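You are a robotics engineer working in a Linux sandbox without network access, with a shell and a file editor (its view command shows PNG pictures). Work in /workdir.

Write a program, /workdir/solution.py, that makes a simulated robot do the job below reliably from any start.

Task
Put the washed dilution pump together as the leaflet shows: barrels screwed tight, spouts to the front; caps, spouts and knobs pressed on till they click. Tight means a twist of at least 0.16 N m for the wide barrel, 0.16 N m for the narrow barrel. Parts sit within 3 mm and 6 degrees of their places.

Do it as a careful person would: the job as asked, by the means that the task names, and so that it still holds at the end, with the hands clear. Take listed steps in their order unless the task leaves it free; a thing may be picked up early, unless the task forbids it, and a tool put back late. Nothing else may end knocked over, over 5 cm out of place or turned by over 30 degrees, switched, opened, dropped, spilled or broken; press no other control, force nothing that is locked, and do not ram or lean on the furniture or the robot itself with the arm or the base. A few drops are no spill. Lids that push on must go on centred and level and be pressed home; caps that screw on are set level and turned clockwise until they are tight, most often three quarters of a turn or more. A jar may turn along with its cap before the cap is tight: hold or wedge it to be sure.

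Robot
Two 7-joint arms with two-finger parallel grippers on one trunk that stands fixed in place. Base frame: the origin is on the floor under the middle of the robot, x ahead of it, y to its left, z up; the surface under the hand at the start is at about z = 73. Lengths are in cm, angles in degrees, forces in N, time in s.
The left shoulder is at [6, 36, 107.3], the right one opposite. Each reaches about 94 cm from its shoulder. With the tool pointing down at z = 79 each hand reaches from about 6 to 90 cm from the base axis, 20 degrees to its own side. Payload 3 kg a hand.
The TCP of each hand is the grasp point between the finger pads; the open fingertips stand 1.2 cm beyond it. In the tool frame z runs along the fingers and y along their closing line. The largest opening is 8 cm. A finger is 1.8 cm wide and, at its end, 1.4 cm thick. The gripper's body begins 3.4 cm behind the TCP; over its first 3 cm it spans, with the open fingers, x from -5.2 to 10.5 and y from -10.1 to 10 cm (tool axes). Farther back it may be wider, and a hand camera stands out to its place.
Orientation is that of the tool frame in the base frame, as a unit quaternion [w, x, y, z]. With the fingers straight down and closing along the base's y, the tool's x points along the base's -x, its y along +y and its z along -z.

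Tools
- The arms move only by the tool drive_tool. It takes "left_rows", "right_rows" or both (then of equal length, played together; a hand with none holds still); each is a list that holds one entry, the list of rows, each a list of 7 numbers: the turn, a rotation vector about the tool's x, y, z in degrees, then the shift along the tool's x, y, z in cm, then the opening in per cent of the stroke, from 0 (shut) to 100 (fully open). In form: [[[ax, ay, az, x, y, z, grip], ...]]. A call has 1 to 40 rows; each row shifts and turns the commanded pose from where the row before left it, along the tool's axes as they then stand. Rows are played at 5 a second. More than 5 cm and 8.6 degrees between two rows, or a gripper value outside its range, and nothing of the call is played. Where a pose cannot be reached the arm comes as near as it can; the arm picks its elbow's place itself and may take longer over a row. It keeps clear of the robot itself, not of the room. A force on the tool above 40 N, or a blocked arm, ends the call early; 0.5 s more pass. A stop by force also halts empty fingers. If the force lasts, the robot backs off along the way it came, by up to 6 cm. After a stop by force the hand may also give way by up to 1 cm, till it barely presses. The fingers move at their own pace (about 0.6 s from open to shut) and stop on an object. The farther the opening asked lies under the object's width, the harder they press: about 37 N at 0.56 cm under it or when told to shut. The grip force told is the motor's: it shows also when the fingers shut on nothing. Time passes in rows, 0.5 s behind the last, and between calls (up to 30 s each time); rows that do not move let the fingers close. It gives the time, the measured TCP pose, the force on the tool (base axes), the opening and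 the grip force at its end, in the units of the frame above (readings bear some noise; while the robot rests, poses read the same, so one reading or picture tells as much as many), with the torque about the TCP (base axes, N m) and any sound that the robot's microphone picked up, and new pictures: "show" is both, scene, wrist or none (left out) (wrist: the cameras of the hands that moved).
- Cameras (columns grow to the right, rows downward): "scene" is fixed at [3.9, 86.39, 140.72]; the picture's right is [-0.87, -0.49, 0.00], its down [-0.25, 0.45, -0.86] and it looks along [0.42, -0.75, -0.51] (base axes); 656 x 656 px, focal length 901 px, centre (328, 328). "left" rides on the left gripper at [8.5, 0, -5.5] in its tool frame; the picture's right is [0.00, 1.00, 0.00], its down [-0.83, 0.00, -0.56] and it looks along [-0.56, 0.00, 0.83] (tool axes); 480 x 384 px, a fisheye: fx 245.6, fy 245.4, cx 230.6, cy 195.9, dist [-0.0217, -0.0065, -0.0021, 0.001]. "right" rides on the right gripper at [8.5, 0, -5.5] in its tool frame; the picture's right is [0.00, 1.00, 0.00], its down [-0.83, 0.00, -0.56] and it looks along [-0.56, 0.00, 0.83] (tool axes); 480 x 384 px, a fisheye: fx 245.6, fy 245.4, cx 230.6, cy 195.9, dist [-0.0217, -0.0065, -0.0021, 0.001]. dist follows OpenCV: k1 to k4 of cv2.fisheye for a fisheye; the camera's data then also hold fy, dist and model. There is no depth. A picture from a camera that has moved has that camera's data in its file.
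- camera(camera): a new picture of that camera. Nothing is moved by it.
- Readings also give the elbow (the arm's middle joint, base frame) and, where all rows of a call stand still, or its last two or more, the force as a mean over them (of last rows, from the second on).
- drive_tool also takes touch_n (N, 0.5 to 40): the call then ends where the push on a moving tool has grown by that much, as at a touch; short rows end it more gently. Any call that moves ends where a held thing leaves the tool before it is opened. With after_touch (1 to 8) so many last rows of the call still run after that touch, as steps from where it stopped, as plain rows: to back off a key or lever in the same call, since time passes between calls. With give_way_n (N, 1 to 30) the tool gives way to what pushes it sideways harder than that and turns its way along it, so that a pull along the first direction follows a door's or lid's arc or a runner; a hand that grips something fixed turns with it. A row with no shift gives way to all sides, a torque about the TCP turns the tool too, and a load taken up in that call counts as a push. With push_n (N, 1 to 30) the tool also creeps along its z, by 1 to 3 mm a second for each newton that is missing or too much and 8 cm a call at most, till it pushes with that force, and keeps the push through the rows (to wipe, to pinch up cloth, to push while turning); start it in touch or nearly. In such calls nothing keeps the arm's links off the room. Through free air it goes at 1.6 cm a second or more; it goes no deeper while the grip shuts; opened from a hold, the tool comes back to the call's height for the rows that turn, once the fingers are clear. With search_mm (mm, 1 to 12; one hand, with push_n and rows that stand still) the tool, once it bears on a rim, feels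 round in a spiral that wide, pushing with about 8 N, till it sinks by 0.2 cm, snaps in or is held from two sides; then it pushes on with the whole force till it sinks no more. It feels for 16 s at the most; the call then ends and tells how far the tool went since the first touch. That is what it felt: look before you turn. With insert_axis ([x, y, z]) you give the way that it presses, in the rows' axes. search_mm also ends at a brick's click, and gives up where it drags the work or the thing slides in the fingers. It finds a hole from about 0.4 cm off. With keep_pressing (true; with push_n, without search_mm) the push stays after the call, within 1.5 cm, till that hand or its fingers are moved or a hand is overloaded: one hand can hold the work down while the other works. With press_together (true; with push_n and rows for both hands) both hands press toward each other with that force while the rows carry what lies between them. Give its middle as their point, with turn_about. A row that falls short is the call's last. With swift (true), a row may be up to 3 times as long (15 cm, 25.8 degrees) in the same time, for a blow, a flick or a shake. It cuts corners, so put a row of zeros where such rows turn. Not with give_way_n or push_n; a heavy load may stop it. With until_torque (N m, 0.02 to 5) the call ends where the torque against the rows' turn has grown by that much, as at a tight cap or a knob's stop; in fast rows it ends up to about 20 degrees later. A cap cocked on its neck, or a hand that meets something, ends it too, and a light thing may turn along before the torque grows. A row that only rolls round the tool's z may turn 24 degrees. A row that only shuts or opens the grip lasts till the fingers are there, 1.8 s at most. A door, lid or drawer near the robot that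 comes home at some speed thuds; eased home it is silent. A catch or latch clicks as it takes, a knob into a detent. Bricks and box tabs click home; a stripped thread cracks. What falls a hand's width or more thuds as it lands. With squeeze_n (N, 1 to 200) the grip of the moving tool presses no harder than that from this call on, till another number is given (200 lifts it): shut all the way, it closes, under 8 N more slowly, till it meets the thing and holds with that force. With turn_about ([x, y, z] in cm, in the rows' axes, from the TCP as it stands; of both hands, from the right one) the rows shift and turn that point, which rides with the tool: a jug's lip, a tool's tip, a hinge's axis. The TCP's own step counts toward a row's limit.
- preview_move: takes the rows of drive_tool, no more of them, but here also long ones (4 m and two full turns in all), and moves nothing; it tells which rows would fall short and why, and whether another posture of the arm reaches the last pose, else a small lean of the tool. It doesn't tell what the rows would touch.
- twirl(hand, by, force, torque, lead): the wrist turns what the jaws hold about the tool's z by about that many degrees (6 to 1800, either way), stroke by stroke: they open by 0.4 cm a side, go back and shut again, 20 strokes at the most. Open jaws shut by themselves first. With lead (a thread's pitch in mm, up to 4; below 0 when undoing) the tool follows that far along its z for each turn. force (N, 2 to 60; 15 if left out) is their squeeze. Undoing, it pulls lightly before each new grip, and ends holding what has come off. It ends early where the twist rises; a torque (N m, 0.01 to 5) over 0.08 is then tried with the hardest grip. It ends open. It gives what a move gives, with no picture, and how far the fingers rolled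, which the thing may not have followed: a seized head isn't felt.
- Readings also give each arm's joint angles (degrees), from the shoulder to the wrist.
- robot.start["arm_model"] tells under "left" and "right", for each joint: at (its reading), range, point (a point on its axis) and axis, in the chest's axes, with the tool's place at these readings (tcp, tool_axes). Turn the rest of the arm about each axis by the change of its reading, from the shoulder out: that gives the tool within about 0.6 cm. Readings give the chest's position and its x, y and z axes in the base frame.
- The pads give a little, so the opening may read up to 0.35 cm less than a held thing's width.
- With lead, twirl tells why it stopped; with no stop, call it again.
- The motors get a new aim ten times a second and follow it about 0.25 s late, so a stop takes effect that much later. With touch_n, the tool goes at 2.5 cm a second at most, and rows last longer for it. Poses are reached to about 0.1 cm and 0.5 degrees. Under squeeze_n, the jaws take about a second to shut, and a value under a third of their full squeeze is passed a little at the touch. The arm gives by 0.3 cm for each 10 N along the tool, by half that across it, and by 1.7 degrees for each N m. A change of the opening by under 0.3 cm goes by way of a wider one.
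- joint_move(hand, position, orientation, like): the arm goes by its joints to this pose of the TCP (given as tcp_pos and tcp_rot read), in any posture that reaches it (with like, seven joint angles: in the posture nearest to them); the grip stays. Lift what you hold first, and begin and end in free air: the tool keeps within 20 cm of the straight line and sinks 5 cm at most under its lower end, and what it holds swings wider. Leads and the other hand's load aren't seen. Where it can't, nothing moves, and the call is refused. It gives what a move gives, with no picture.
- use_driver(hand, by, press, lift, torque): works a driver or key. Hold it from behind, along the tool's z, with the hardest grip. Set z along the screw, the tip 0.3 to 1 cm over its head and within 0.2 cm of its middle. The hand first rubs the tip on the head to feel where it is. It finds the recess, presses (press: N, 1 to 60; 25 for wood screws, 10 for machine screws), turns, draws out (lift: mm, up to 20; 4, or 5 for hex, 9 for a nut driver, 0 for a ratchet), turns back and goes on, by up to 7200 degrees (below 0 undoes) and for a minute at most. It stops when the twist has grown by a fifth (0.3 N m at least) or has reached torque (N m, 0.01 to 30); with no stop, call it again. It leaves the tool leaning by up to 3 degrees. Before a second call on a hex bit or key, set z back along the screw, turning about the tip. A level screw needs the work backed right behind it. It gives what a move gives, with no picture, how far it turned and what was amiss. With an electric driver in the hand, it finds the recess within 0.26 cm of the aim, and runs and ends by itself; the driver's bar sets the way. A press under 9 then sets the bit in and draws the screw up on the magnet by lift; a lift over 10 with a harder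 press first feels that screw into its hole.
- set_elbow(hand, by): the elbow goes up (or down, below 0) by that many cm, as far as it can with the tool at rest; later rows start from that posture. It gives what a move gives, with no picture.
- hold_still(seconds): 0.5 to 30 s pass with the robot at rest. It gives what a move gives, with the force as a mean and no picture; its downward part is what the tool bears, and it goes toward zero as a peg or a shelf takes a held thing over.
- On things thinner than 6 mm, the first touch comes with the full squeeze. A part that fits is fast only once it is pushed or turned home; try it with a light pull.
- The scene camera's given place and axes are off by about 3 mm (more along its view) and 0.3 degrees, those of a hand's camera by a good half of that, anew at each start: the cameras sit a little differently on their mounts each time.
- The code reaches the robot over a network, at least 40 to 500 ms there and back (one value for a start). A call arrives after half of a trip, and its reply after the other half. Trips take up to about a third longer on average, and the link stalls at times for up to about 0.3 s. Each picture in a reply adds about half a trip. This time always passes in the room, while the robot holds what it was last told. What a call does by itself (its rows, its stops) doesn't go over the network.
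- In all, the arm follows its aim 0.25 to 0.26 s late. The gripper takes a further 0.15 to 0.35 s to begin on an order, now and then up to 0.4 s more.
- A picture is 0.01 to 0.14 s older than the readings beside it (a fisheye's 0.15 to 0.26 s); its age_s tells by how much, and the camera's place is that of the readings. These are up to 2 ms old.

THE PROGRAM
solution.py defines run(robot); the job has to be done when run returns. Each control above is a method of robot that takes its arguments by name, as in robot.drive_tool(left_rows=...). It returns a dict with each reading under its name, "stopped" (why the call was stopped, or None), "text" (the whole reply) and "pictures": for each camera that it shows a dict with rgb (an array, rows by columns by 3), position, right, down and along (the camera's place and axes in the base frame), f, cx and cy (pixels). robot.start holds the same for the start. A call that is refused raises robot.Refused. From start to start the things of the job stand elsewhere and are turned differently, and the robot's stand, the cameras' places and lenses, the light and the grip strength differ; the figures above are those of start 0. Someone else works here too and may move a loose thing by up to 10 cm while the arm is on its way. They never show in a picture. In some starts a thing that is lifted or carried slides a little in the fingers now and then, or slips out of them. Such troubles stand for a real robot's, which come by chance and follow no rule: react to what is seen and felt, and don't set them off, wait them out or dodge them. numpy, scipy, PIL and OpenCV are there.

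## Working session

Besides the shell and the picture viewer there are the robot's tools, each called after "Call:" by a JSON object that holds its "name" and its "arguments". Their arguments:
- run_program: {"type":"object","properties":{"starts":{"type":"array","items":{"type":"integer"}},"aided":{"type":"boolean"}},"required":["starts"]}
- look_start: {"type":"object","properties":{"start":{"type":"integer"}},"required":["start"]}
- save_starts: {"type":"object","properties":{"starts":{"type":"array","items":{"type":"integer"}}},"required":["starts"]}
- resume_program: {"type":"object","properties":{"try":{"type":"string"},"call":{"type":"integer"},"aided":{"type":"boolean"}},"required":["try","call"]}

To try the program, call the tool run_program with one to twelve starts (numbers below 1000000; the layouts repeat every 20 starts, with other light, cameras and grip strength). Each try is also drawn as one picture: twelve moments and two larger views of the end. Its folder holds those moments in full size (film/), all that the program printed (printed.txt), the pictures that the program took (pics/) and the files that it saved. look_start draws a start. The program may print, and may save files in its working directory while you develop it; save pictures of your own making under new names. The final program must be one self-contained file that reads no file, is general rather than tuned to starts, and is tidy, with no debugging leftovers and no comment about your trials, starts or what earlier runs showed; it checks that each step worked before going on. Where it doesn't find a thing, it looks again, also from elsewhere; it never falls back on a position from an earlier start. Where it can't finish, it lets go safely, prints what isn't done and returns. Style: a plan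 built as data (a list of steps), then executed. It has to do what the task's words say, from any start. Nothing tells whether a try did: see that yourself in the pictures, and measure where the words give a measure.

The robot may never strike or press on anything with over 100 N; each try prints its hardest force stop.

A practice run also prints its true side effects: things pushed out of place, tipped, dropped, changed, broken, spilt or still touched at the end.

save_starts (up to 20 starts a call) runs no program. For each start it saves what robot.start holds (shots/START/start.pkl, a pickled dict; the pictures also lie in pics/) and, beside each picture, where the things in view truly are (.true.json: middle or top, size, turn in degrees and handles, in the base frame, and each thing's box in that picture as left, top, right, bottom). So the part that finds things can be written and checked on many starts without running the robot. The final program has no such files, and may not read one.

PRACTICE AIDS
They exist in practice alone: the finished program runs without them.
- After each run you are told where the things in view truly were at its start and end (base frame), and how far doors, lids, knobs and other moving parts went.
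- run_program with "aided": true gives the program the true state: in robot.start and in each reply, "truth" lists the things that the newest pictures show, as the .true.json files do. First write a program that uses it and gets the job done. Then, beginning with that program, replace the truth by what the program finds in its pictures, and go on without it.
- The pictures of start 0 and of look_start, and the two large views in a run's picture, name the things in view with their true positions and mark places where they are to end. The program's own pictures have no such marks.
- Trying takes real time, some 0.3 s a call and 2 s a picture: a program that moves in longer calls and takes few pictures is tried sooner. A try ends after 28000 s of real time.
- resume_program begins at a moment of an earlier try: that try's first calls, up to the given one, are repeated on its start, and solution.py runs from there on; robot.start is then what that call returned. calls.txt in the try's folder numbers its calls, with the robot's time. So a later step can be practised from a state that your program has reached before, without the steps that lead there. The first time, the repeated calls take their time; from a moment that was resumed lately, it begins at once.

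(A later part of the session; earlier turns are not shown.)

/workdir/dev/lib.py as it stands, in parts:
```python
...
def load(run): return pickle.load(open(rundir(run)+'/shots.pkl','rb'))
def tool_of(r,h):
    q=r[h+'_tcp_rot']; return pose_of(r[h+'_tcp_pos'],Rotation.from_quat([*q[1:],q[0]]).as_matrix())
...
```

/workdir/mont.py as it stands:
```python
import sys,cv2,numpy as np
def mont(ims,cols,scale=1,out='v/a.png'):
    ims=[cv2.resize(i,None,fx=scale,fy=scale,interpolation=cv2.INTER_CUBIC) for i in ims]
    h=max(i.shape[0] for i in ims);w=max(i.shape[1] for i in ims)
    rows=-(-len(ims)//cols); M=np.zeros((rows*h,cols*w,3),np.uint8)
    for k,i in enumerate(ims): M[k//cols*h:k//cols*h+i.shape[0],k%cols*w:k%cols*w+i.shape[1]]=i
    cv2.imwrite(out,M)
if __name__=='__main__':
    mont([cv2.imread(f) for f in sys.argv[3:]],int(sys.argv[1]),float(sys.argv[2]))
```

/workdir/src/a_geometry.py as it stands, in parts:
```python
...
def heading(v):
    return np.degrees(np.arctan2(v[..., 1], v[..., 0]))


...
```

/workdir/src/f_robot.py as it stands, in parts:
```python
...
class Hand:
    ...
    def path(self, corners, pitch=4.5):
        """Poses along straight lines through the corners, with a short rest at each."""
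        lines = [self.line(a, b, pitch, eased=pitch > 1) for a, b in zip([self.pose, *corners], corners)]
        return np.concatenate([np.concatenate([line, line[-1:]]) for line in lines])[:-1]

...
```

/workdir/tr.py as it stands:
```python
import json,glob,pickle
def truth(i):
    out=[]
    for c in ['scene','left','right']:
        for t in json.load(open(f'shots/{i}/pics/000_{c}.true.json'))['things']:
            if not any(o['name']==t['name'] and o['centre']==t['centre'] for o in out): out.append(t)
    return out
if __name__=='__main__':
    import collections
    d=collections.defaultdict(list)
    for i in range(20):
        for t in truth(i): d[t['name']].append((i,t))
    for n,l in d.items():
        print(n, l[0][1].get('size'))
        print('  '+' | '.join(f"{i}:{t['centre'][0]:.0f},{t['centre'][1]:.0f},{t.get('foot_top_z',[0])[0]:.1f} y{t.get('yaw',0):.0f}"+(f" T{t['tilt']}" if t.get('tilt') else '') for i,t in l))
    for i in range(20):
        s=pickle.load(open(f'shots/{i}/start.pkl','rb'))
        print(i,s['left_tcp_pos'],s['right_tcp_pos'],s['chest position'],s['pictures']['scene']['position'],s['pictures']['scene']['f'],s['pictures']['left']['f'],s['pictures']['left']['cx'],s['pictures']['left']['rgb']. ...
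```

```bash
cd /workdir; grep -v -e settle -e '^rel' runs/011_start9/log.txt | cut -c1-250 | sed -e 's/stopped in row [0-9]* ([a-z]* hand): //' | grep -v "^push.*STOP_NONE" | awk '{printf "%s%s", (/^     foot/?" ":"\n"), $0}' | cut -c1-260 | head -150
```

```text
[[ 1.    0.    0.   52.87]
 [-0.    1.    0.   -7.  ]
 [-0.   -0.    1.   72.99]
 [ 0.    0.    0.    1.  ]]
{'large valve ball': [52.1, 9.3, 74.7], 'blue valve cage': [54.6, 28.9, 75.1], 'wide plunger': [63.7, 35.4, 78.5], 'small valve ball': [63.7, -17.3, 74.4], 'orange valve cage': [66.2, 2.8, 75.1], 'narrow plunger': [67.5, -17.9, 78.5], 'handle bar': [
large valve ball l 42.3 [52.11  9.29 75.14] F [-0.2, -1.1, -1.0] T [0.0, -0.02, 0.02] o 1.62 35.5 
  off [0.25 0.06 0.72] [ 0.   -1.26  0.11]
small valve ball r 73.9 [ 64.91 -16.94  77.9 ] F [0.0, -0.5, 3.8] T [-0.04, -0.05, 0.02] o 0.0 27.2 
blue valve cage l 98.7 [54.6  28.87 76.78] F [0.1, 0.2, 0.5] T [-0.02, 0.0, 0.0] o 1.18 35.3 
down l 112.5 [54.56 -2.49 81.84] F [0.6, -0.6, -0.4] T [0.0, -0.04, -0.01] o 1.18 34.6 STOP touch; 
search l 119.3 [54.65 -2.48 80.96] F [-1.0, 0.0, 1.0] T [0.02, 0.01, -0.03] o 1.18 35.3 STOP the left tool went since the first touch: [0.1, 0.01, 0.0] it sank and bears again, or is held from two sides; the commanded po      foot 4.98
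orange valve cage l 132.5 [66.17  2.82 76.81] F [-0.3, -0.2, 0.1] T [-0.01, -0.03, 0.0] o 1.18 35.0 
down l 148.1 [ 54.5  -11.49  81.13] F [0.0, -0.5, -1.0] T [-0.01, -0.01, -0.01] o 1.18 34.8 STOP touch; 
search l 153.7 [ 54.58 -11.54  81.01] F [-0.2, -0.1, -0.3] T [0.01, 0.01, 0.03] o 1.18 35.0 STOP the left tool went since the first touch: [0.08, -0.02, 0.01] it sank and bears again, or is held from two sides; the comma      foot 5.0
     large valve ball [54.6, -2.6, 76.9] 67.0 9 [75.8, 78.0]
     blue valve cage [54.6, -2.5, 79.4] 65.0 0 [78.0, 80.7]
     small valve ball [63.7, -17.3, 74.4] 116.0 0 [73.8, 75.0]
     orange valve cage [54.6, -11.5, 79.4] -33.0 0 [78.0, 80.7]
wide barrel l 166.5 [60.69 13.81 81.31] F [0.3, 0.5, -0.3] T [0.03, 0.0, -0.01] o 4.81 35.6 
down l 177.1 [54.52 -2.58 86.74] F [-0.7, -0.7, 0.8] T [0.05, 0.01, 0.0] o 4.81 34.9 STOP touch;       foot 6.23
push l 178.3 [54.51 -2.61 86.73] F [-0.3, 0.9, 3.7] T [0.15, 0.01, 0.01] o 4.81 35.1       foot 6.22
twirl l 233.9 [54.51 -2.51 85.66] F [0.8, 0.8, -0.4] T [0.0, 0.02, 0.05] o 7.3 0.1  fingers rolled: 900.0 strokes: 6      foot 5.15
twirl l 261.2 [54.64 -2.5  85.5 ] F [0.6, -0.1, 0.1] T [0.0, 0.01, -0.01] o 7.27 0.1 STOP fingers rolled: 188.0 strokes: 3 stopped: the twist at the wrist rose to the torque asked for      foot 4.99
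narrow barrel r 280.1 [ 75.98 -18.01  81.31] F [0.8, 1.1, 0.0] T [0.0, 0.03, 0.0] o 2.85 34.7 
down r 294.9 [ 54.56 -11.51  86.41] F [-1.2, -0.2, 0.1] T [0.0, 0.0, 0.01] o 2.85 34.8 STOP touch;       foot 5.9
push r 296.1 [ 54.57 -11.5   86.41] F [-1.7, -0.9, 4.5] T [0.04, 0.06, -0.03] o 2.85 35.5       foot 5.9
twirl r 358.4 [ 54.61 -11.52  85.79] F [-0.4, -0.8, 0.1] T [0.01, -0.03, -0.01] o 4.46 0.1  fingers rolled: 900.0 strokes: 6      foot 5.28
twirl r 384.8 [ 54.57 -11.57  85.68] F [0.5, -0.2, -0.4] T [-0.03, 0.01, -0.02] o 4.46 0.1 STOP fingers rolled: 165.0 strokes: 4 stopped: the twist at the wrist rose to the torque asked for      foot 5.17
     wide barrel [54.6, -2.5, 82.3] -84.0 0 [78.0, 86.5]
     blue barrel cap [79.0, 11.6, 73.6] 125.0 0 [73.0, 74.3]
     narrow barrel [54.6, -11.5, 82.3] -90.0 0 [78.0, 86.5]
     orange barrel cap [71.9, -10.9, 74.4] 3.0 0 [73.8, 75.1]
wide plunger l 400.7 [63.68 35.36 81.15] F [0.4, -0.1, 0.2] T [-0.03, -0.04, 0.01] o 0.93 34.8 
down l 418.1 [54.47 -2.52 91.29] F [-0.4, 0.0, -0.1] T [-0.03, -0.01, 0.02] o 0.93 35.2       foot 10.94
down10 l 421.5 [54.56 -2.59 88.05] F [0.4, 0.9, 0.8] T [0.04, -0.01, 0.01] o 0.93 35.0 STOP touch;       foot 7.7
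push 10 l 423.2 [54.58 -2.59 88.04] F [-1.3, 0.0, 8.8] T [-0.02, 0.03, 0.0] o 0.93 35.2       foot 7.69
push 15 l 425.0 [54.59 -2.6  88.03] F [-0.9, 1.6, 14.6] T [0.09, 0.05, 0.0] o 0.93 34.8       foot 7.68
  off [-0.06  0.11 -0.83] [0. 0. 0.]
narrow plunger r 446.2 [ 67.48 -17.94  81.14] F [0.4, -0.2, -1.1] T [-0.03, 0.01, 0.02] o 0.94 35.0 
down r 463.3 [ 54.68 -11.54  91.32] F [0.8, -0.6, -0.8] T [0.01, -0.02, 0.01] o 0.94 35.3       foot 10.98
down10 r 466.6 [ 54.7  -11.53  88.02] F [0.7, 1.6, 0.5] T [0.07, -0.03, -0.01] o 0.94 35.2 STOP touch;       foot 7.68
push 10 r 468.4 [ 54.74 -11.52  88.  ] F [0.3, 0.3, 9.3] T [0.01, 0.01, -0.01] o 0.94 34.8       foot 7.66
push 15 r 470.2 [ 54.77 -11.51  87.99] F [0.0, 0.8, 15.1] T [-0.01, 0.09, 0.02] o 0.94 34.8       foot 7.65
  off [ 0.03 -0.12 -0.69] [-0.35  0.46 -0.  ]
     wide plunger [54.6, -2.6, 85.4] 0.0 0 [80.7, 90.1]
     narrow plunger [54.6, -11.5, 85.4] -91.0 0 [80.7, 90.0]
blue barrel cap l 489.9 [79.01 11.61 74.25] F [0.1, 0.1, 0.1] T [0.02, 0.02, 0.0] o 5.44 35.5 
down l 506.2 [54.64 -2.54 87.11] F [0.0, 0.8, 0.5] T [0.0, 0.0, 0.02] o 5.44 34.7 STOP touch;       foot 12.86
search l 512.0 [54.63 -2.45 87.04] F [-0.6, 0.0, 1.2] T [0.02, 0.0, -0.04] o 5.39 32.6 STOP the left tool went since the first touch: [-0.01, 0.11, -0.02] it sank and bears again, or is held from two sides; the commanded      foot 12.79
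push 6 l 513.8 [54.66 -2.47 87.03] F [-1.6, 0.6, 6.7] T [0.01, 0.02, 0.0] o 5.39 32.1       foot 12.78
push 12 l 515.5 [54.64 -2.51 86.91] F [-5.6, 1.7, 10.6] T [0.1, 0.05, 0.05] o 5.39 32.4  heard: snap      foot 12.66
push 18 l 517.3 [54.65 -2.51 86.91] F [-7.2, 3.4, 17.8] T [0.01, 0.07, 0.03] o 5.39 32.2       foot 12.66
push 24 l 519.0 [54.65 -2.51 86.9 ] F [-7.4, 3.0, 23.2] T [0.08, 0.09, 0.07] o 5.39 32.6       foot 12.65
push 30 l 520.8 [54.66 -2.51 86.88] F [-10.4, 4.2, 28.4] T [0.2, 0.09, 0.1] o 5.39 32.5       foot 12.63
  off [-0.01  0.02 -1.46] [-0.23  0.34 -0.  ]
  off [0.15 0.06 0.67] [ 0.23 -0.57  0.12]
  off [0.24 0.14 0.57] [ 0.23 -1.03  0.  ]
  off [0.08 0.11 0.5 ] [ 0.11 -0.69 -0.  ]
  off [0.11 0.11 0.46] [ 0.23 -0.69  0.12]
  off [0.1  0.1  0.38] [ 0.11 -0.57 -0.  ]
orange barrel cap r 547.1 [ 72.08 -10.81  75.37] F [-0.2, 0.2, 0.2] T [-0.04, -0.02, 0.02] o 3.55 34.7 
down r 565.0 [ 54.81 -11.52  87.25] F [-0.7, -0.8, 2.1] T [-0.02, 0.01, 0.0] o 3.55 34.7 STOP touch;       foot 12.68
search r 570.5 [ 54.84 -11.45  87.2 ] F [-2.5, -2.6, 3.4] T [0.0, 0.03, 0.0] o 3.55 35.2 STOP the right tool went since the first touch: [0.02, 0.08, 0.07] it sank and bears again, or is held from two sides; the command      foot 12.63
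push 6 r 572.3 [ 54.88 -11.44  87.15] F [-3.0, -2.8, 6.0] T [-0.04, 0.0, 0.02] o 3.55 34.9       foot 12.58
push 12 r 574.0 [ 54.88 -11.44  87.13] F [-3.9, -3.5, 11.3] T [-0.03, -0.05, 0.03] o 3.55 35.4       foot 12.56
push 18 r 575.8 [ 54.89 -11.44  87.12] F [-6.6, -4.6, 17.8] T [-0.06, -0.1, 0.02] o 3.55 35.2       foot 12.55
push 24 r 577.5 [ 54.77 -11.52  86.98] F [-12.3, -6.8, 23.1] T [-0.01, -0.02, 0.03] o 3.56 35.1  heard: snap      foot 12.41
push 30 r 579.2 [ 54.77 -11.52  86.97] F [-13.1, -8.3, 30.2] T [-0.05, 0.05, 0.05] o 3.56 35.2       foot 12.4
  off [ 0.2   0.14 -1.17] [-0.34  0.35 -0.  ]
     wide plunger [54.6, -2.5, 85.4] 0.0 0 [80.7, 90.1]
     narrow plunger [54.6, -11.5, 85.4] -91.0 0 [80.7, 90.0]
     blue barrel cap [54.6, -2.5, 86.4] 121.0 0 [85.7, 87.0]
     orange barrel cap [54.6, -11.5, 86.4] 0.0 0 [85.7, 87.0]
spout l 597.2 [59.97 24.73 79.59] F [-0.3, 0.5, 0.7] T [0.02, 0.0, 0.03] o 0.49 35.0 
down l 611.0 [48.89 -2.49 83.49] F [0.0, 0.6, -0.1] T [0.0, 0.0, -0.02] o 0.49 35.0 STOP touch;       foot 4.8
search l 619.5 [48.58 -2.58 82.47] F [0.6, 1.3, 1.0] T [0.03, 0.03, -0.02] o 0.49 35.4 STOP the left tool went since the first touch: [-0.31, -0.08, -1.0] it sank and bears again, or is held from two sides; the commanded      foot 3.78
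push 6 l 621.3 [48.59 -2.59 82.45] F [-1.5, 1.9, 5.9] T [0.06, 0.09, 0.03] o 0.49 35.2       foot 3.76
push 12 l 623.0 [48.62 -2.6  82.43] F [-3.1, 4.1, 11.3] T [-0.01, -0.18, 0.08] o 0.49 35.3       foot 3.74
push 18 l 624.8 [48.65 -2.62 82.39] F [-5.3, 3.0, 16.9] T [0.09, -0.44, 0.05] o 0.49 35.3       foot 3.7
push 24 l 626.5 [48.74 -2.63 82.34] F [-5.8, 8.0, 22.5] T [0.1, -0.78, 0.21] o 0.49 35.7       foot 3.65
push 30 l 628.3 [48.77 -2.61 82.32] F [-8.2, 9.6, 29.9] T [0.11, -0.95, 0.2] o 0.49 35.0  heard: snap      foot 3.63
  off [-0.02  0.2  -1.41] [-0.01  2.06 -0.46]
spout2 r 652.0 [ 77.17 -11.03  79.61] F [1.8, -0.5, 0.7] T [-0.03, -0.01, 0.0] o 0.5 35.0 
down r 663.5 [ 48.99 -11.4   83.63] F [0.4, -1.0, -0.5] T [0.01, 0.01, -0.04] o 0.5 35.1 STOP touch;       foot 4.92
search r 672.5 [ 48.72 -11.68  82.49] F [-0.7, 0.9, 2.0] T [-0.02, -0.06, -0.01] o 0.5 34.9 STOP the right tool went since the first touch: [-0.27, -0.27, -0.96] it sank and bears again, or is held from two sides; the c      foot 3.78
push 6 r 674.2 [ 48.72 -11.67  82.47] F [-1.4, -0.5, 5.0] T [-0.03, -0.13, -0.04] o 0.5 34.7       foot 3.76
push 12 r 676.0 [ 48.77 -11.64  82.43] F [-2.3, -1.2, 11.8] T [-0.02, -0.38, -0.11] o 0.5 34.9       foot 3.72
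push 18 r 677.7 [ 48.82 -11.63  82.38] F [-2.9, -2.2, 17.1] T [-0.05, -0.63, -0.13] o 0.5 34.8       foot 3.67
push 24 r 679.4 [ 48.89 -11.62  82.33] F [-4.6, -3.3, 22.8] T [-0.03, -0.88, -0.15] o 0.5 35.0       foot 3.62
push 30 r 681.2 [ 48.92 -11.6   82.31] F [-7.8, -5.2, 30.9] T [-0.04, -0.95, -0.2] o 0.5 34.9       foot 3.6
  off [-0.07  0.07 -1.42] [-0.35  2.17  0.48]
     spout [47.2, -2.7, 80.2] -86.0 3 [76.7, 83.6]
     spout [47.2, -11.6, 80.2] -89.0 3 [76.7, 83.6]
handle bar r 694.9 [ 71.88 -23.97  75.76] F [0.9, 0.7, 0.5] T [0.0, -0.03, 0.02] o 2.33 35.3 
down r 711.7 [54.63 -7.05 89.18] F [0.4, 0.1, 0.5] T [-0.04, -0.01, 0.0] o 2.33 34.5 STOP touch;       foot 15.22
search r 719.1 [54.51 -7.13 89.17] F [0.7, 0.4, -0.2] T [-0.02, 0.0, -0.02] o 2.33 35.3 STOP the right tool went since the first touch: [-0.18, -0.14, 0.0] it sank and bears again, or is held from two sides; the command      foot 15.21
     wide plunger [54.6, -2.5, 85.4] 2.0 0 [80.7, 90.1]
     narrow plunger [54.6, -11.5, 85.4] -70.0 0 [80.7, 90.1]
     handle bar [54.6, -7.0, 88.6] 90.0 1 [88.1, 89.0]
     wide barrel [54.6, -2.5, 82.3] -84.0 0 [78.0, 86.5]
     blue barrel cap [54.6, -2.6, 86.4] 122.0 0 [85.7, 87.0]
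     narrow barrel [54.6, -11.5, 82.3] -90.0 0 [78.0, 86.5]
     orange barrel cap [54.6, -11.6, 86.4] 0.0 0 [85.7, 87.0]
red knob l 736.0 [63.92 30.55 75.49] F [0.5, 0.2, 0.9] T [0.01, 0.01, 0.0] o 1.97 35.0  hardest press of base, trunk or arm so far: 43 N
down l 748.6 [54.74 -2.51 90.64] F [-0.7, 0.1, 0.4] T [0.06, -0.07, 0.0] o 1.97 34.9 STOP heard: snap hardest press of base, trunk or arm so far: 43 N touch;       foot 15.95
search l 755.5 [54.44 -2.61 90.63] F [1.5, 1.1, 1.2] T [0.07, 0.06, -0.01] o 1.97 35.5 STOP the left tool went since the first touch: [-0.27, -0.1, 0.01] hardest press of base, trunk or arm so far: 43 N it sank and bears      foot 15.94
push 6 l 757.2 [54.46 -2.62 90.62] F [-0.5, 1.3, 6.1] T [0.07, 0.1, 0.0] o 1.97 35.1  hardest press of base, trunk or arm so far: 43 N      foot 15.93
push 12 l 759.0 [54.49 -2.66 90.61] F [-0.1, 3.0, 12.1] T [0.19, 0.07, 0.01] o 1.97 34.6  hardest press of base, trunk or arm so far: 43 N      foot 15.92
push 18 l 760.7 [54.54 -2.69 90.62] F [-1.1, 3.4, 17.9] T [0.15, 0.1, -0.01] o 1.97 34.6  hardest press of base, trunk or arm so far: 43 N      foot 15.93
push 24 l 762.5 [54.64 -2.71 90.6 ] F [-0.6, 4.0, 23.7] T [0.06, 0.06, -0.02] o 1.97 34.9  hardest press of base, trunk or arm so far: 43 N      foot 15.91
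push 30 l 764.2 [54.71 -2.74 90.47] F [-2.9, 5.8, 29.5] T [0.07, 0.04, -0.01] o 1.98 35.1  hardest press of base, trunk or arm so far: 43 N      foot 15.78
  off [-0.14  0.07 -1.68] [ 0.23  0.8  -0.  ]
red knob2 l 778.6 [39.69  0.34 74.78] F [0.4, 0.0, 0.7] T [0.01, 0.0, -0.01] o 1.92 34.7  hardest press of base, trunk or arm so far: 43 N
down l 791.0 [ 54.57 -11.5   90.76] F [-0.2, -1.1, -1.5] T [0.0, 0.02, 0.0] o 1.92 34.9 STOP heard: snap hardest press of base, trunk or arm so far: 43 N touch;       foot 15.98
search l 796.2 [ 54.55 -11.31  90.77] F [0.4, 0.2, 1.1] T [0.02, 0.03, 0.01] o 1.92 35.1 STOP the left tool went since the first touch: [0.0, 0.18, 0.01] hardest press of base, trunk or arm so far: 43 N it sank and bears      foot 15.99
push 6 l 797.9 [ 54.56 -11.33  90.76] F [-0.9, -0.4, 7.9] T [0.05, 0.05, -0.01] o 1.92 35.0  hardest press of base, trunk or arm so far: 43 N      foot 15.98
push 12 l 799.7 [ 54.62 -11.41  90.76] F [-2.4, 1.1, 11.5] T [0.09, 0.06, 0.01] o 1.92 35.0  hardest press of base, trunk or arm so far: 43 N      foot 15.98
push 18 l 801.4 [ 54.64 -11.46  90.75] F [-3.3, 2.0, 17.6] T [0.12, 0.1, 0.0] o 1.92 34.4  hardest press of base, trunk or arm so far: 43 N      foot 15.97
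push 24 l 803.2 [ 54.66 -11.43  90.71] F [-2.5, 2.6, 23.8] T [0.13, 0.06, -0.07] o 1.92 34.6  hardest press of base, trunk or arm so far: 43 N      foot 15.93
push 30 l 804.9 [ 54.68 -11.48  90.69] F [-6.1, 4.4, 29.5] T [0.16, 0.08, 0.0] o 1.98 35.2  hardest press of base, trunk or arm so far: 43 N      foot 15.91
  off [-0.05  0.12 -1.76] [ 0.    0.69 -0.  ]
     blue valve cage [54.6, -2.5, 79.3] 65.0 0 [78.0, 80.7]
     wide plunger [54.6, -2.6, 85.4] 2.0 0 [80.7, 90.1]
     small valve ball [63.7, -17.4, 74.4] 116.0 0 [73.8, 75.0]
     orange valve cage [54.6, -11.5, 79.3] -33.0 0 [78.0, 80.7]
     narrow plunger [54.6, -11.5, 85.4] -69.0 0 [80.7, 90.1]
     handle bar [54.6, -7.0, 88.6] 90.0 0 [88.2, 89.0]
     wide barrel [54.6, -2.5, 82.3] -84.0 0 [78.0, 86.5]
     blue barrel cap [54.6, -2.6, 86.4] 122.0 0 [85.7, 87.0]
     spout [47.2, -2.7, 80.2] -86.0 3 [76.7, 83.6]
     red knob [54.6, -2.6, 90.0] -179.0 0 [89.0, 90.9]
     narrow barrel [54.6, -11.5, 82.3] -90.0 0 [78.0, 86.5]
     orange barrel cap [54.5, -11.4, 86.4] -2.0 0 [85.7, 87.0]
     spout [47.2, -11.5, 80.1] -90.0 3 [76.7, 83.6]
     red knob [54.6, -11.4, 90.0] -46.0 0 [89.0, 90.9]
```

View /workdir/runs/011_start9/film.png

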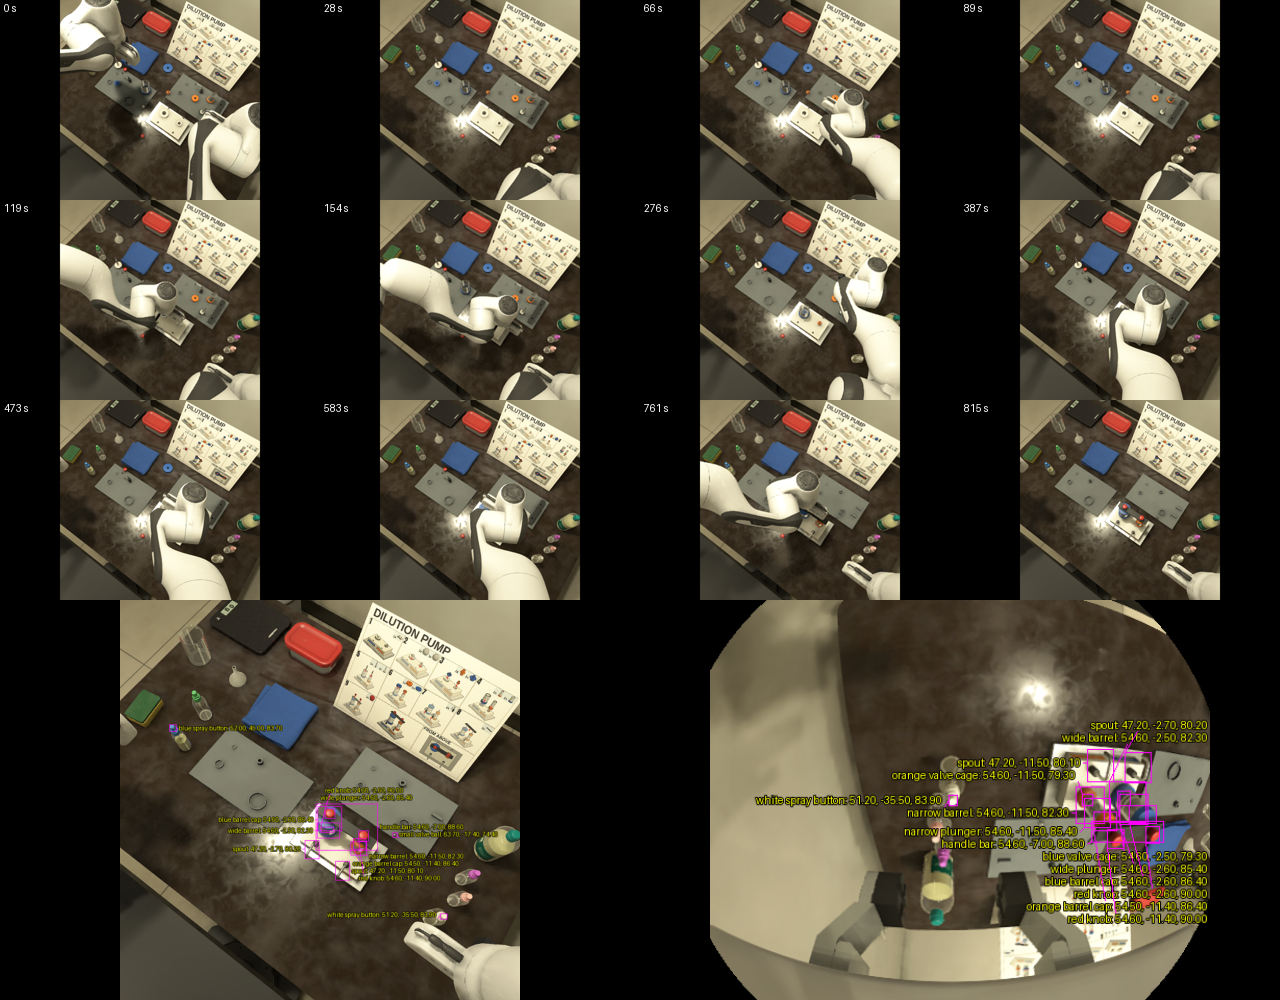

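```bash
cd /workdir; grep -n -A1 -e '^push 30' runs/011_start9/log.txt | grep -v foot | cut -c1-120; grep -n '^rel' runs/011_start9/log.txt | cut -c1-120 | tail -9; grep -n -B3 -m1 'hardest press' runs/011_start9/spy.txt | cut -c1-330; grep -e 'heard' runs/011_start9/spy.txt | cut -c1-40,150-300; grep -i 'above 40\|blocked\|force on the tool' runs/011_start9/spy.txt | grep -v "as was asked" | cut -c1-330; echo; head -8 runs/011_start5/log.txt | cut -c1-200; grep -c . runs/011_start5/log.txt; grep heard runs/011_start5/spy.txt | cut -c1-300
```

```text
104:push 30 l 520.8 [54.66 -2.51 86.88] F [-10.4, 4.2, 28.4] T [0.2, 0.09, 0.1] o 5.39 32.5 
--
128:push 30 r 579.2 [ 54.77 -11.52  86.97] F [-13.1, -8.3, 30.2] T [-0.05, 0.05, 0.05] o 3.56 35.2 
--
151:push 30 l 628.3 [48.77 -2.61 82.32] F [-8.2, 9.6, 29.9] T [0.11, -0.95, 0.2] o 0.49 35.0  heard: snap
--
170:push 30 r 681.2 [ 48.92 -11.6   82.31] F [-7.8, -5.2, 30.9] T [-0.04, -0.95, -0.2] o 0.5 34.9 
--
206:push 30 l 764.2 [54.71 -2.74 90.47] F [-2.9, 5.8, 29.5] T [0.07, 0.04, -0.01] o 1.98 35.1  hardest press of base, tr
--
225:push 30 l 804.9 [ 54.68 -11.48  90.69] F [-6.1, 4.4, 29.5] T [0.16, 0.08, 0.0] o 1.98 35.2  hardest press of base, t
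72:rel l 427.0 [54.59 -2.59 88.06] F [-0.2, -0.9, -0.9] T [-0.01, -0.03, -0.02] o 2.84 0.1 
85:rel r 472.2 [ 54.76 -11.53  88.01] F [-0.7, -0.9, 0.1] T [-0.02, -0.01, 0.01] o 2.84 0.1 
106:rel l 522.8 [54.66 -2.5  86.88] F [0.4, 0.1, 0.4] T [-0.01, 0.0, 0.02] o 7.15 0.0 
130:rel r 581.6 [ 54.74 -11.52  86.96] F [-0.1, 0.4, -0.2] T [-0.02, -0.02, 0.02] o 5.18 0.0 
153:rel l 630.4 [48.76 -2.61 82.38] F [0.3, 0.6, -0.9] T [-0.02, 0.0, -0.01] o 2.83 0.1  heard: pop
172:rel r 683.3 [ 48.91 -11.62  82.34] F [0.7, 0.1, -0.6] T [-0.03, -0.02, 0.01] o 2.8 0.0 
183:rel r 720.2 [54.5  -7.14 89.17] F [0.6, -0.2, -0.2] T [-0.04, -0.01, 0.02] o 3.8 0.0 
208:rel l 766.2 [54.68 -2.72 90.5 ] F [-0.8, 0.4, 0.2] T [0.01, -0.04, -0.01] o 3.57 0.0  hardest press of base, trunk o
227:rel l 807.0 [ 54.66 -11.45  90.72] F [1.2, -0.1, 0.1] T [0.02, -0.02, 0.01] o 3.66 0.0  hardest press of base, trunk
311-311 t721.2 [1263] drive_tool {'right_rows': 2, 'show': 'wrist'} r [54.48, -7.03, 95.38] F[0.3, 0.0, 0.3] T[-0.01, 0.0, 0.0] o3.8 g0.0 
312-312 t721.2 [1264] camera {'camera': 'scene'}  taken
313-313 t722.5 [1266] drive_tool {'right_rows': 3} r [54.42, -7.25, 103.93] F[0.2, 0.7, 0.1] T[-0.05, 0.04, -0.01] o3.8 g0.1 
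314:314 t726.3 [1270] drive_tool {'right_rows': 12} r [41.26, -33.48, 107.24] F[-0.1, -0.1, -0.4] T[-0.05, 0.04, 0.08] o3.8 g0.2 the right forearm leant on something, up to 46 N | hardest press of base, trunk or arm so far: 43 N | stopped in row 12 (right hand): the arm was blocked (forearm on something outside); the commanded p
198 t515.5 [810] drive_tool {'left_rows'
232 t577.5 [917] drive_tool {'right_rowsap
260 t628.3 [1044] drive_tool {'left_rows
261 t630.4 [1049] drive_tool {'left_rows
328 t748.6 [1307] drive_tool {'left_rowshardest press of base, trunk or arm so far: 43 N | stopped in row 10 (left hand): the force on the tool changed by as much as was asked; the commanded 
353 t791.0 [1438] drive_tool {'left_rowshardest press of base, trunk or arm so far: 43 N | stopped in row 10 (left hand): the force on the tool changed by as much as was asked; the commanded 
28 t67.6 [115] drive_tool {'right_rows': 3} r [64.42, -17.05, 78.45] F[-0.3, -1.1, 2.6] T[-0.03, -0.07, 0.06] o3.6 g0.0 stopped in row 3 (right hand): the force on the tool passed its limit at 59 N (the readings are from after the stop); the commanded pose is now the measured one
29 t68.6 [116] drive_tool {'right_rows': 3} r [64.74, -17.02, 78.34] F[0.2, 0.1, 3.7] T[-0.01, -0.01, -0.02] o3.6 g0.1 stopped in row 3 (right hand): the force on the tool passed its limit at 57 N (the readings are from after the stop); the commanded pose is now the measured one
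30 t69.6 [117] drive_tool {'right_rows': 3} r [64.94, -16.94, 78.23] F[0.1, -0.4, 3.8] T[-0.06, -0.11, 0.0] o3.6 g0.1 stopped in row 3 (right hand): the force on the tool passed its limit at 61 N (the readings are from after the stop); the commanded pose is now the measured one
31 t70.7 [119] drive_tool {'right_rows': 3} r [64.95, -16.93, 78.12] F[-1.5, 0.3, 4.7] T[-0.05, -0.17, 0.02] o3.6 g0.0 stopped in row 3 (right hand): the force on the tool passed its limit at 44 N (the readings are from after the stop); the commanded pose is now the measured one
32 t71.7 [120] drive_tool {'right_rows': 3} r [65.08, -16.89, 77.98] F[-0.4, -0.4, 6.5] T[-0.09, -0.12, 0.02] o3.6 g0.1 stopped in row 3 (right hand): the force on the tool passed its limit at 52 N (the readings are from after the stop); the commanded pose is now the measured one
33 t72.8 [121] drive_tool {'right_rows': 3} r [64.96, -16.91, 77.89] F[0.3, -0.6, 5.6] T[-0.05, -0.11, 0.02] o3.6 g0.0 stopped in row 3 (right hand): the force on the tool passed its limit at 53 N (the readings are from after the stop); the commanded pose is now the measured one
215 t545.4 [843] drive_tool {'right_rows': 2} r [72.07, -10.8, 75.23] F[-0.8, 1.1, -0.3] T[-0.01, 0.02, 0.02] o5.23 g0.1 stopped in row 2 (right hand): the force on the tool passed its limit at 41 N (the readings are from after the stop); the commanded pose is now the measured one
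314 t726.3 [1270] drive_tool {'right_rows': 12} r [41.26, -33.48, 107.24] F[-0.1, -0.1, -0.4] T[-0.05, 0.04, 0.08] o3.8 g0.2 the right forearm leant on something, up to 46 N | hardest press of base, trunk or arm so far: 43 N | stopped in row 12 (right hand): the arm was blocked (forearm on something outside); the commanded pose 
315 t727.3 [1271] drive_tool {'right_rows': 3} r [40.27, -35.66, 107.94] F[-0.6, -0.5, 0.3] T[0.02, 0.02, 0.03] o3.8 g0.1 the right forearm leant on something, up to 25 N | hardest press of base, trunk or arm so far: 43 N | stopped in row 3 (right hand): the arm was blocked (forearm on something outside); the commanded pose is n

[[ 1.   -0.    0.   52.97]
 [ 0.    1.    0.   -7.04]
 [-0.   -0.    1.   72.99]
 [ 0.    0.    0.    1.  ]]
{'large valve ball': [43.4, 11.6, 73.9], 'blue valve cage': [28.9, 31.1, 74.3], 'wide plunger': [70.7, 11.9, 77.7], 'small valve ball': [65.7, -13.6, 74.4], 'orange valve cage': [71.2, 1.3, 75.1], 'na
   settle 1 [0.04 0.03 0.04]
large valve ball l 43.7 [43.45 11.63 74.38] F [0.1, -0.1, 0.3] T [0.02, 0.03, 0.02] o 1.65 30.9 
   settle 6 [ 0.02 -0.05  0.  ]
264
383 t917.4 [1735] drive_tool {'left_rows': 1} l [54.77, -11.66, 88.6] F[0.4, 0.0, 0.0] T[0.0, -0.02, 0.05] o3.61 g0.0 heard: thud | hardest press of base, trunk or arm so far: 38 N
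```

```bash
cd /workdir; python3 - <<'EOF'
import sys; sys.path.insert(0,'dev')
from lib import *
S=load('011_start9')
print(len(S), S[-3].keys())
r=[s for s in S if 'right' in s['pictures']][-1]
print(r['text'])
EOF
grep -n 'heard' runs/011_start9/calls.txt | head -3; head -c 1500 runs/011_start9/calls.txt
```

```text
77 dict_keys(['stopped', 'text', 'clock', 'left_tcp_pos', 'left_tcp_rot', 'left_ft_force', 'left_ft_torque', 'left_opening', 'left_grip_force', 'left_joint angles', 'left_elbow', 'right_tcp_pos', 'right_tcp_rot', 'right_ft_force', 'right_ft_torque', 'right_opening', 'right_grip_force', 'right_joint angles', 'right_elbow', "left joints allow a turn about the tool's z of", 'chest position', 'chest axes', 'hardest press of base, trunk or arm so far', 'stops so far', 'truth', 'pictures'])
clock: 721.2
left_tcp_pos: [39.95, 39.94, 107.99]
left_tcp_rot: [-0.001, -0.003, 1.0, 0.001]
left_ft_force: [-0.2, -0.2, 0.6]
left_ft_torque: [-0.05, 0.01, -0.02]
left_opening: 2.83
left_grip_force: 0.0
left_joint angles: [4.1, -38.5, -9.6, 152.6, -6.7, 65.7, -0.4]
left_elbow: [-7.06, 38.27, 137.11]
right_tcp_pos: [54.48, -7.03, 95.38]
right_tcp_rot: [0.001, 0.709, 0.705, 0.004]
right_ft_force: [0.3, 0.0, 0.3]
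right_ft_torque: [-0.01, 0.0, 0.0]
right_opening: 3.8
right_grip_force: 0.0
right_joint angles: [52.4, 11.9, -22.0, 122.9, 6.2, 45.7, 116.8]
right_elbow: [17.05, -26.79, 136.59]
right joints allow a turn about the tool's z of: [0.0, -330.0]
chest position: [-0.0, 0.02, 107.29]
chest axes: [[1.0, 0.0, -0.0001], [0.0, 1.0, -0.0001], [0.0001, 0.0001, 1.0]]
stops so far: 7, the hardest at 61 N
1 1.3 s drive_tool
2 4.0 s drive_tool
3 6.9 s drive_tool
4 9.5 s drive_tool
5 12.3 s drive_tool
6 18.5 s drive_tool
7 21.3 s drive_tool
8 27.6 s drive_tool
9 35.9 s drive_tool
10 38.5 s drive_tool
11 40.4 s drive_tool
12 41.4 s drive_tool
13 42.3 s drive_tool
14 43.5 s drive_tool
15 45.8 s drive_tool
16 47.2 s drive_tool
17 49.6 s drive_tool
18 50.5 s drive_tool
19 51.5 s drive_tool
20 52.6 s drive_tool
21 53.6 s drive_tool
22 55.4 s drive_tool
23 58.9 s drive_tool
24 60.0 s drive_tool
25 62.8 s drive_tool
26 65.5 s drive_tool
27 66.6 s drive_tool
28 67.6 s drive_tool
29 68.6 s drive_tool
30 69.6 s drive_tool
31 70.7 s drive_tool
32 71.7 s drive_tool
33 72.8 s drive_tool
34 73.9 s drive_tool
35 75.1 s drive_tool
36 77.2 s drive_tool
37 78.6 s drive_tool
38 80.7 s drive_tool
39 81.7 s drive_tool
40 82.6 s drive_tool
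41 83.8 s drive_tool
42 84.9 s drive_tool
43 86.5 s drive_tool
44 89.0 s drive_tool
45 90.2 s drive_tool
46 92.1 s drive_tool
47 94.7 s drive_tool
48 96.6 s drive_tool
49 97.5 s drive_tool
50 98.7 s drive_tool
51 99.8 s drive_tool
52 102.0 s drive_tool
53 104.7 s drive_tool
54 107.1 s drive_tool
55 108.0 s drive_tool
56 109.0 s drive_tool
57 109.9 s drive_tool
58 110.8 s drive_tool
59 112.5 s drive_tool
60 119.3 s drive_tool
61 120.5 s drive_tool
62 121.4 s drive_tool
63 123.2 s drive_tool
64 124.8 s drive_tool
65 127.3 s drive_tool
66 129.3 s drive_tool
67 130.2 s drive_tool
68 131.2 s drive_tool
69 132.5 s drive_tool
70 133.7 s drive_tool
71 135.8 s drive_tool
72
```

```bash
cd /workdir; python3 - <<'EOF'
import sys; sys.path.insert(0,'dev')
from lib import *
for run in('011_start9','011_start5'):
  S=load(run); last=None
  for r in S:
    k=(tuple(np.round(r['right_tcp_pos'])),)
    if k!=last:
        T=tool_of(r,'right'); print(r['clock'],np.round(r['right_tcp_pos']),round(heading(-T[:3,0])),r['right_joint angles'],r['right_elbow'])
    last=k
print(S[0]['arm_model']['right']['range'])
EOF
grep -n 'leant' runs/011_start5/spy.txt | cut -c1-250
```

```text
0.0 [ 55. -28. 102.] 0 [4.8, -5.1, 4.4, 132.9, 0.5, 52.2, 9.0] [11.29, -34.96, 139.45]
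4.0 [ 41.  -8. 105.] 0 [17.0, -9.6, 17.9, 130.1, 11.8, 71.7, 29.4] [7.65, -32.97, 139.77]
6.9 [ 41. -32. 105.] 0 [4.5, -24.1, 0.8, 144.3, 1.9, 74.9, 4.3] [0.44, -36.57, 139.29]
9.5 [ 63. -32. 105.] 0 [3.6, 13.9, 0.3, 101.1, 0.7, 80.0, 3.6] [21.61, -35.0, 135.77]
12.3 [ 63.  -8. 105.] 0 [17.4, 24.9, 8.6, 85.6, 2.8, 82.9, 25.2] [25.53, -28.62, 132.6]
18.5 [ 73.  -7. 105.] 170 [5.4, 25.0, 23.6, 95.5, -34.2, 45.3, -123.8] [25.92, -30.76, 132.7]
21.3 [ 73. -31. 105.] 170 [-16.1, 12.8, 21.8, 113.9, -21.2, 31.4, -150.1] [20.5, -37.19, 136.48]
53.6 [ 40. -36. 108.] 0 [-27.7, -42.3, 25.0, 152.4, 17.8, 68.0, -15.4] [-6.33, -25.27, 136.0]
84.9 [ 56. -12.  89.] 0 [-10.9, 20.5, 36.9, 126.0, -20.1, 38.9, 40.2] [23.76, -34.52, 134.64]
121.4 [ 40. -36. 108.] 0 [-21.0, -40.4, 18.9, 152.7, 13.0, 66.8, -11.3] [-6.62, -28.45, 136.44]
296.1 [ 55. -12.  86.] 0 [-7.2, 22.0, 33.1, 127.9, -21.0, 35.4, 41.5] [24.57, -33.75, 134.18]
387.0 [ 55. -12.  92.] 59 [28.4, 11.8, -1.7, 128.1, 1.2, 40.0, -33.6] [19.13, -29.29, 136.25]
414.5 [ 40. -36. 108.] 0 [9.2, -38.7, -8.1, 152.9, -5.7, 65.8, 4.7] [-6.9, -39.35, 137.3]
459.6 [ 55. -11.  94.] 0 [12.7, 9.2, 14.2, 127.7, -3.6, 42.9, 29.1] [18.32, -31.31, 137.27]
473.2 [ 55. -12.  93.] 0 [12.9, 10.6, 13.8, 127.6, -4.2, 42.0, 29.3] [18.83, -30.65, 137.03]
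500.6 [ 40. -36. 108.] 0 [2.5, -38.3, -2.3, 152.8, -1.6, 65.8, 1.6] [-6.93, -36.75, 137.16]
558.8 [ 55. -12.  92.] 0 [16.9, 11.9, 9.8, 127.5, -3.0, 41.0, 28.4] [19.37, -30.46, 136.36]
582.6 [ 55. -11.  92.] -1 [17.4, 12.5, 9.4, 127.4, -3.6, 40.1, 29.9] [19.99, -30.38, 136.49]
599.4 [ 40. -36. 108.] 0 [6.1, -38.3, -5.5, 152.7, -3.6, 65.9, 3.2] [-6.67, -38.38, 137.07]
654.1 [ 77. -11.  85.] -91 [17.6, 51.8, 2.4, 71.5, -2.1, 56.7, 111.3] [34.75, -26.53, 120.14]
662.1 [ 49. -11.  84.] 0 [13.5, 15.6, 15.2, 138.6, -8.2, 26.4, 35.5] [21.51, -30.32, 135.57]
684.2 [ 49. -12.  87.] 0 [12.2, 11.3, 16.7, 139.7, -4.8, 28.5, 32.4] [19.07, -30.7, 136.53]
708.4 [55. -7. 91.] -90 [52.1, 16.4, -21.5, 123.3, 9.2, 41.8, 114.5] [18.07, -25.1, 135.23]
721.2 [54. -7. 95.] -90 [52.4, 11.9, -22.0, 122.9, 6.2, 45.7, 116.8] [17.05, -26.79, 136.59]
745.9 [ 40. -36. 108.] -1 [45.5, -49.0, -38.9, 151.0, -29.5, 73.0, 28.2] [-4.35, -53.8, 132.75]
0.0 [ 50. -20. 103.] 0 [12.8, -11.1, 6.7, 136.8, 1.6, 54.2, 18.4] [7.6, -34.69, 139.77]
4.2 [ 41.  -8. 105.] 0 [20.2, -9.0, 14.5, 129.6, 11.2, 71.9, 29.6] [8.15, -32.85, 139.79]
7.2 [ 41. -32. 105.] 0 [7.6, -24.3, -1.6, 144.7, 0.7, 74.7, 5.7] [0.34, -37.01, 139.42]
10.1 [ 63. -32. 105.] 0 [6.1, 13.9, -2.7, 101.0, 1.6, 80.1, 3.1] [21.44, -34.47, 136.18]
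13.1 [ 63.  -8. 105.] 0 [19.5, 24.9, 6.0, 85.4, 3.8, 83.5, 24.2] [25.26, -28.33, 132.26]
19.4 [ 73.  -7. 105.] 170 [7.6, 24.7, 20.9, 95.2, -33.0, 45.2, -124.1] [25.75, -30.31, 132.68]
22.4 [ 72. -31. 105.] 170 [-13.9, 12.5, 19.4, 114.5, -19.9, 30.7, -150.8] [20.82, -37.01, 136.58]
60.4 [ 40. -36. 108.] 0 [-24.0, -40.8, 21.4, 152.0, 15.1, 67.6, -13.3] [-6.14, -27.07, 136.16]
92.4 [ 56. -11.  90.] 0 [-5.0, 18.1, 31.6, 125.2, -15.2, 40.2, 37.1] [22.93, -33.16, 135.28]
135.0 [ 40. -36. 108.] 0 [-14.0, -39.2, 12.8, 152.6, 8.6, 66.5, -7.7] [-7.03, -30.7, 136.85]
314.0 [ 55. -12.  86.] 0 [-3.5, 21.0, 29.5, 128.2, -18.5, 34.6, 40.1] [24.09, -33.08, 134.02]
403.7 [ 55. -11.  92.] 58 [29.1, 12.2, -2.4, 127.9, 1.2, 40.0, -32.5] [18.94, -28.93, 136.58]
435.8 [ 40. -36. 108.] 0 [9.9, -38.4, -8.7, 152.5, -6.4, 66.0, 5.6] [-6.69, -39.7, 137.0]
481.8 [ 55. -12.  94.] 0 [13.3, 9.5, 13.6, 127.2, -3.6, 43.7, 29.2] [18.43, -31.04, 137.26]
497.0 [ 55. -12.  91.] 0 [13.5, 13.5, 12.9, 128.0, -4.9, 39.2, 30.1] [20.19, -30.71, 136.09]
525.7 [ 40. -36. 108.] 0 [2.7, -38.6, -2.6, 153.0, -1.7, 65.7, 1.6] [-7.36, -36.97, 136.91]
700.3 [ 76. -12.  86.] -93 [15.8, 49.6, 3.8, 75.4, -3.1, 55.3, 113.1] [34.03, -27.39, 121.64]
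711.5 [ 49. -12.  84.] 0 [14.8, 15.8, 13.8, 138.4, -8.2, 26.4, 35.4] [21.28, -30.02, 135.27]
742.8 [ 49. -12.  88.] 0 [13.7, 9.8, 14.8, 138.9, -4.9, 31.5, 32.4] [18.41, -30.95, 137.11]
769.7 [55. -7. 91.] -90 [45.8, 15.9, -15.3, 123.7, 6.6, 41.1, 116.1] [18.62, -25.87, 135.66]
793.4 [54. -7. 93.] -90 [46.7, 13.4, -15.8, 123.2, 3.8, 44.3, 118.6] [18.1, -26.66, 136.29]
826.3 [ 42. -32. 108.] -12 [51.5, -43.3, -39.5, 148.6, -28.2, 69.9, 43.0] [-0.68, -52.38, 134.53]
859.5 [ 42. -32. 107.] -12 [51.4, -43.2, -39.5, 148.6, -28.1, 69.9, 42.9] [-0.68, -52.38, 134.53]
885.2 [ 42. -32. 108.] -12 [51.3, -43.2, -39.4, 148.6, -28.1, 69.9, 42.9] [-0.73, -52.52, 134.78]
[[-164.0, 164.0], [-99.0, 99.0], [-164.0, 164.0], [6.0, 174.0], [-164.0, 164.0], [-33.0, 179.0], [-209.0, 119.0]]
326:326 t798.7 [1382] drive_tool {'right_rows': 12} r [42.83, -30.39, 107.35] F[-0.1, 1.0, 0.1] T[-0.06, -0.03, -0.02] o3.8 g0.2 the right forearm leant on something, up to 50 N | hardest press of base, trunk or arm so far: 38 N | stopped in row 12 (
327:327 t800.6 [1384] drive_tool {'right_rows': 5} r [42.17, -31.81, 107.5] F[0.0, -0.3, -0.3] T[0.02, 0.0, -0.01] o3.8 g0.0 the right forearm leant on something, up to 31 N | hardest press of base, trunk or arm so far: 38 N | stopped in row 3 (right
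```

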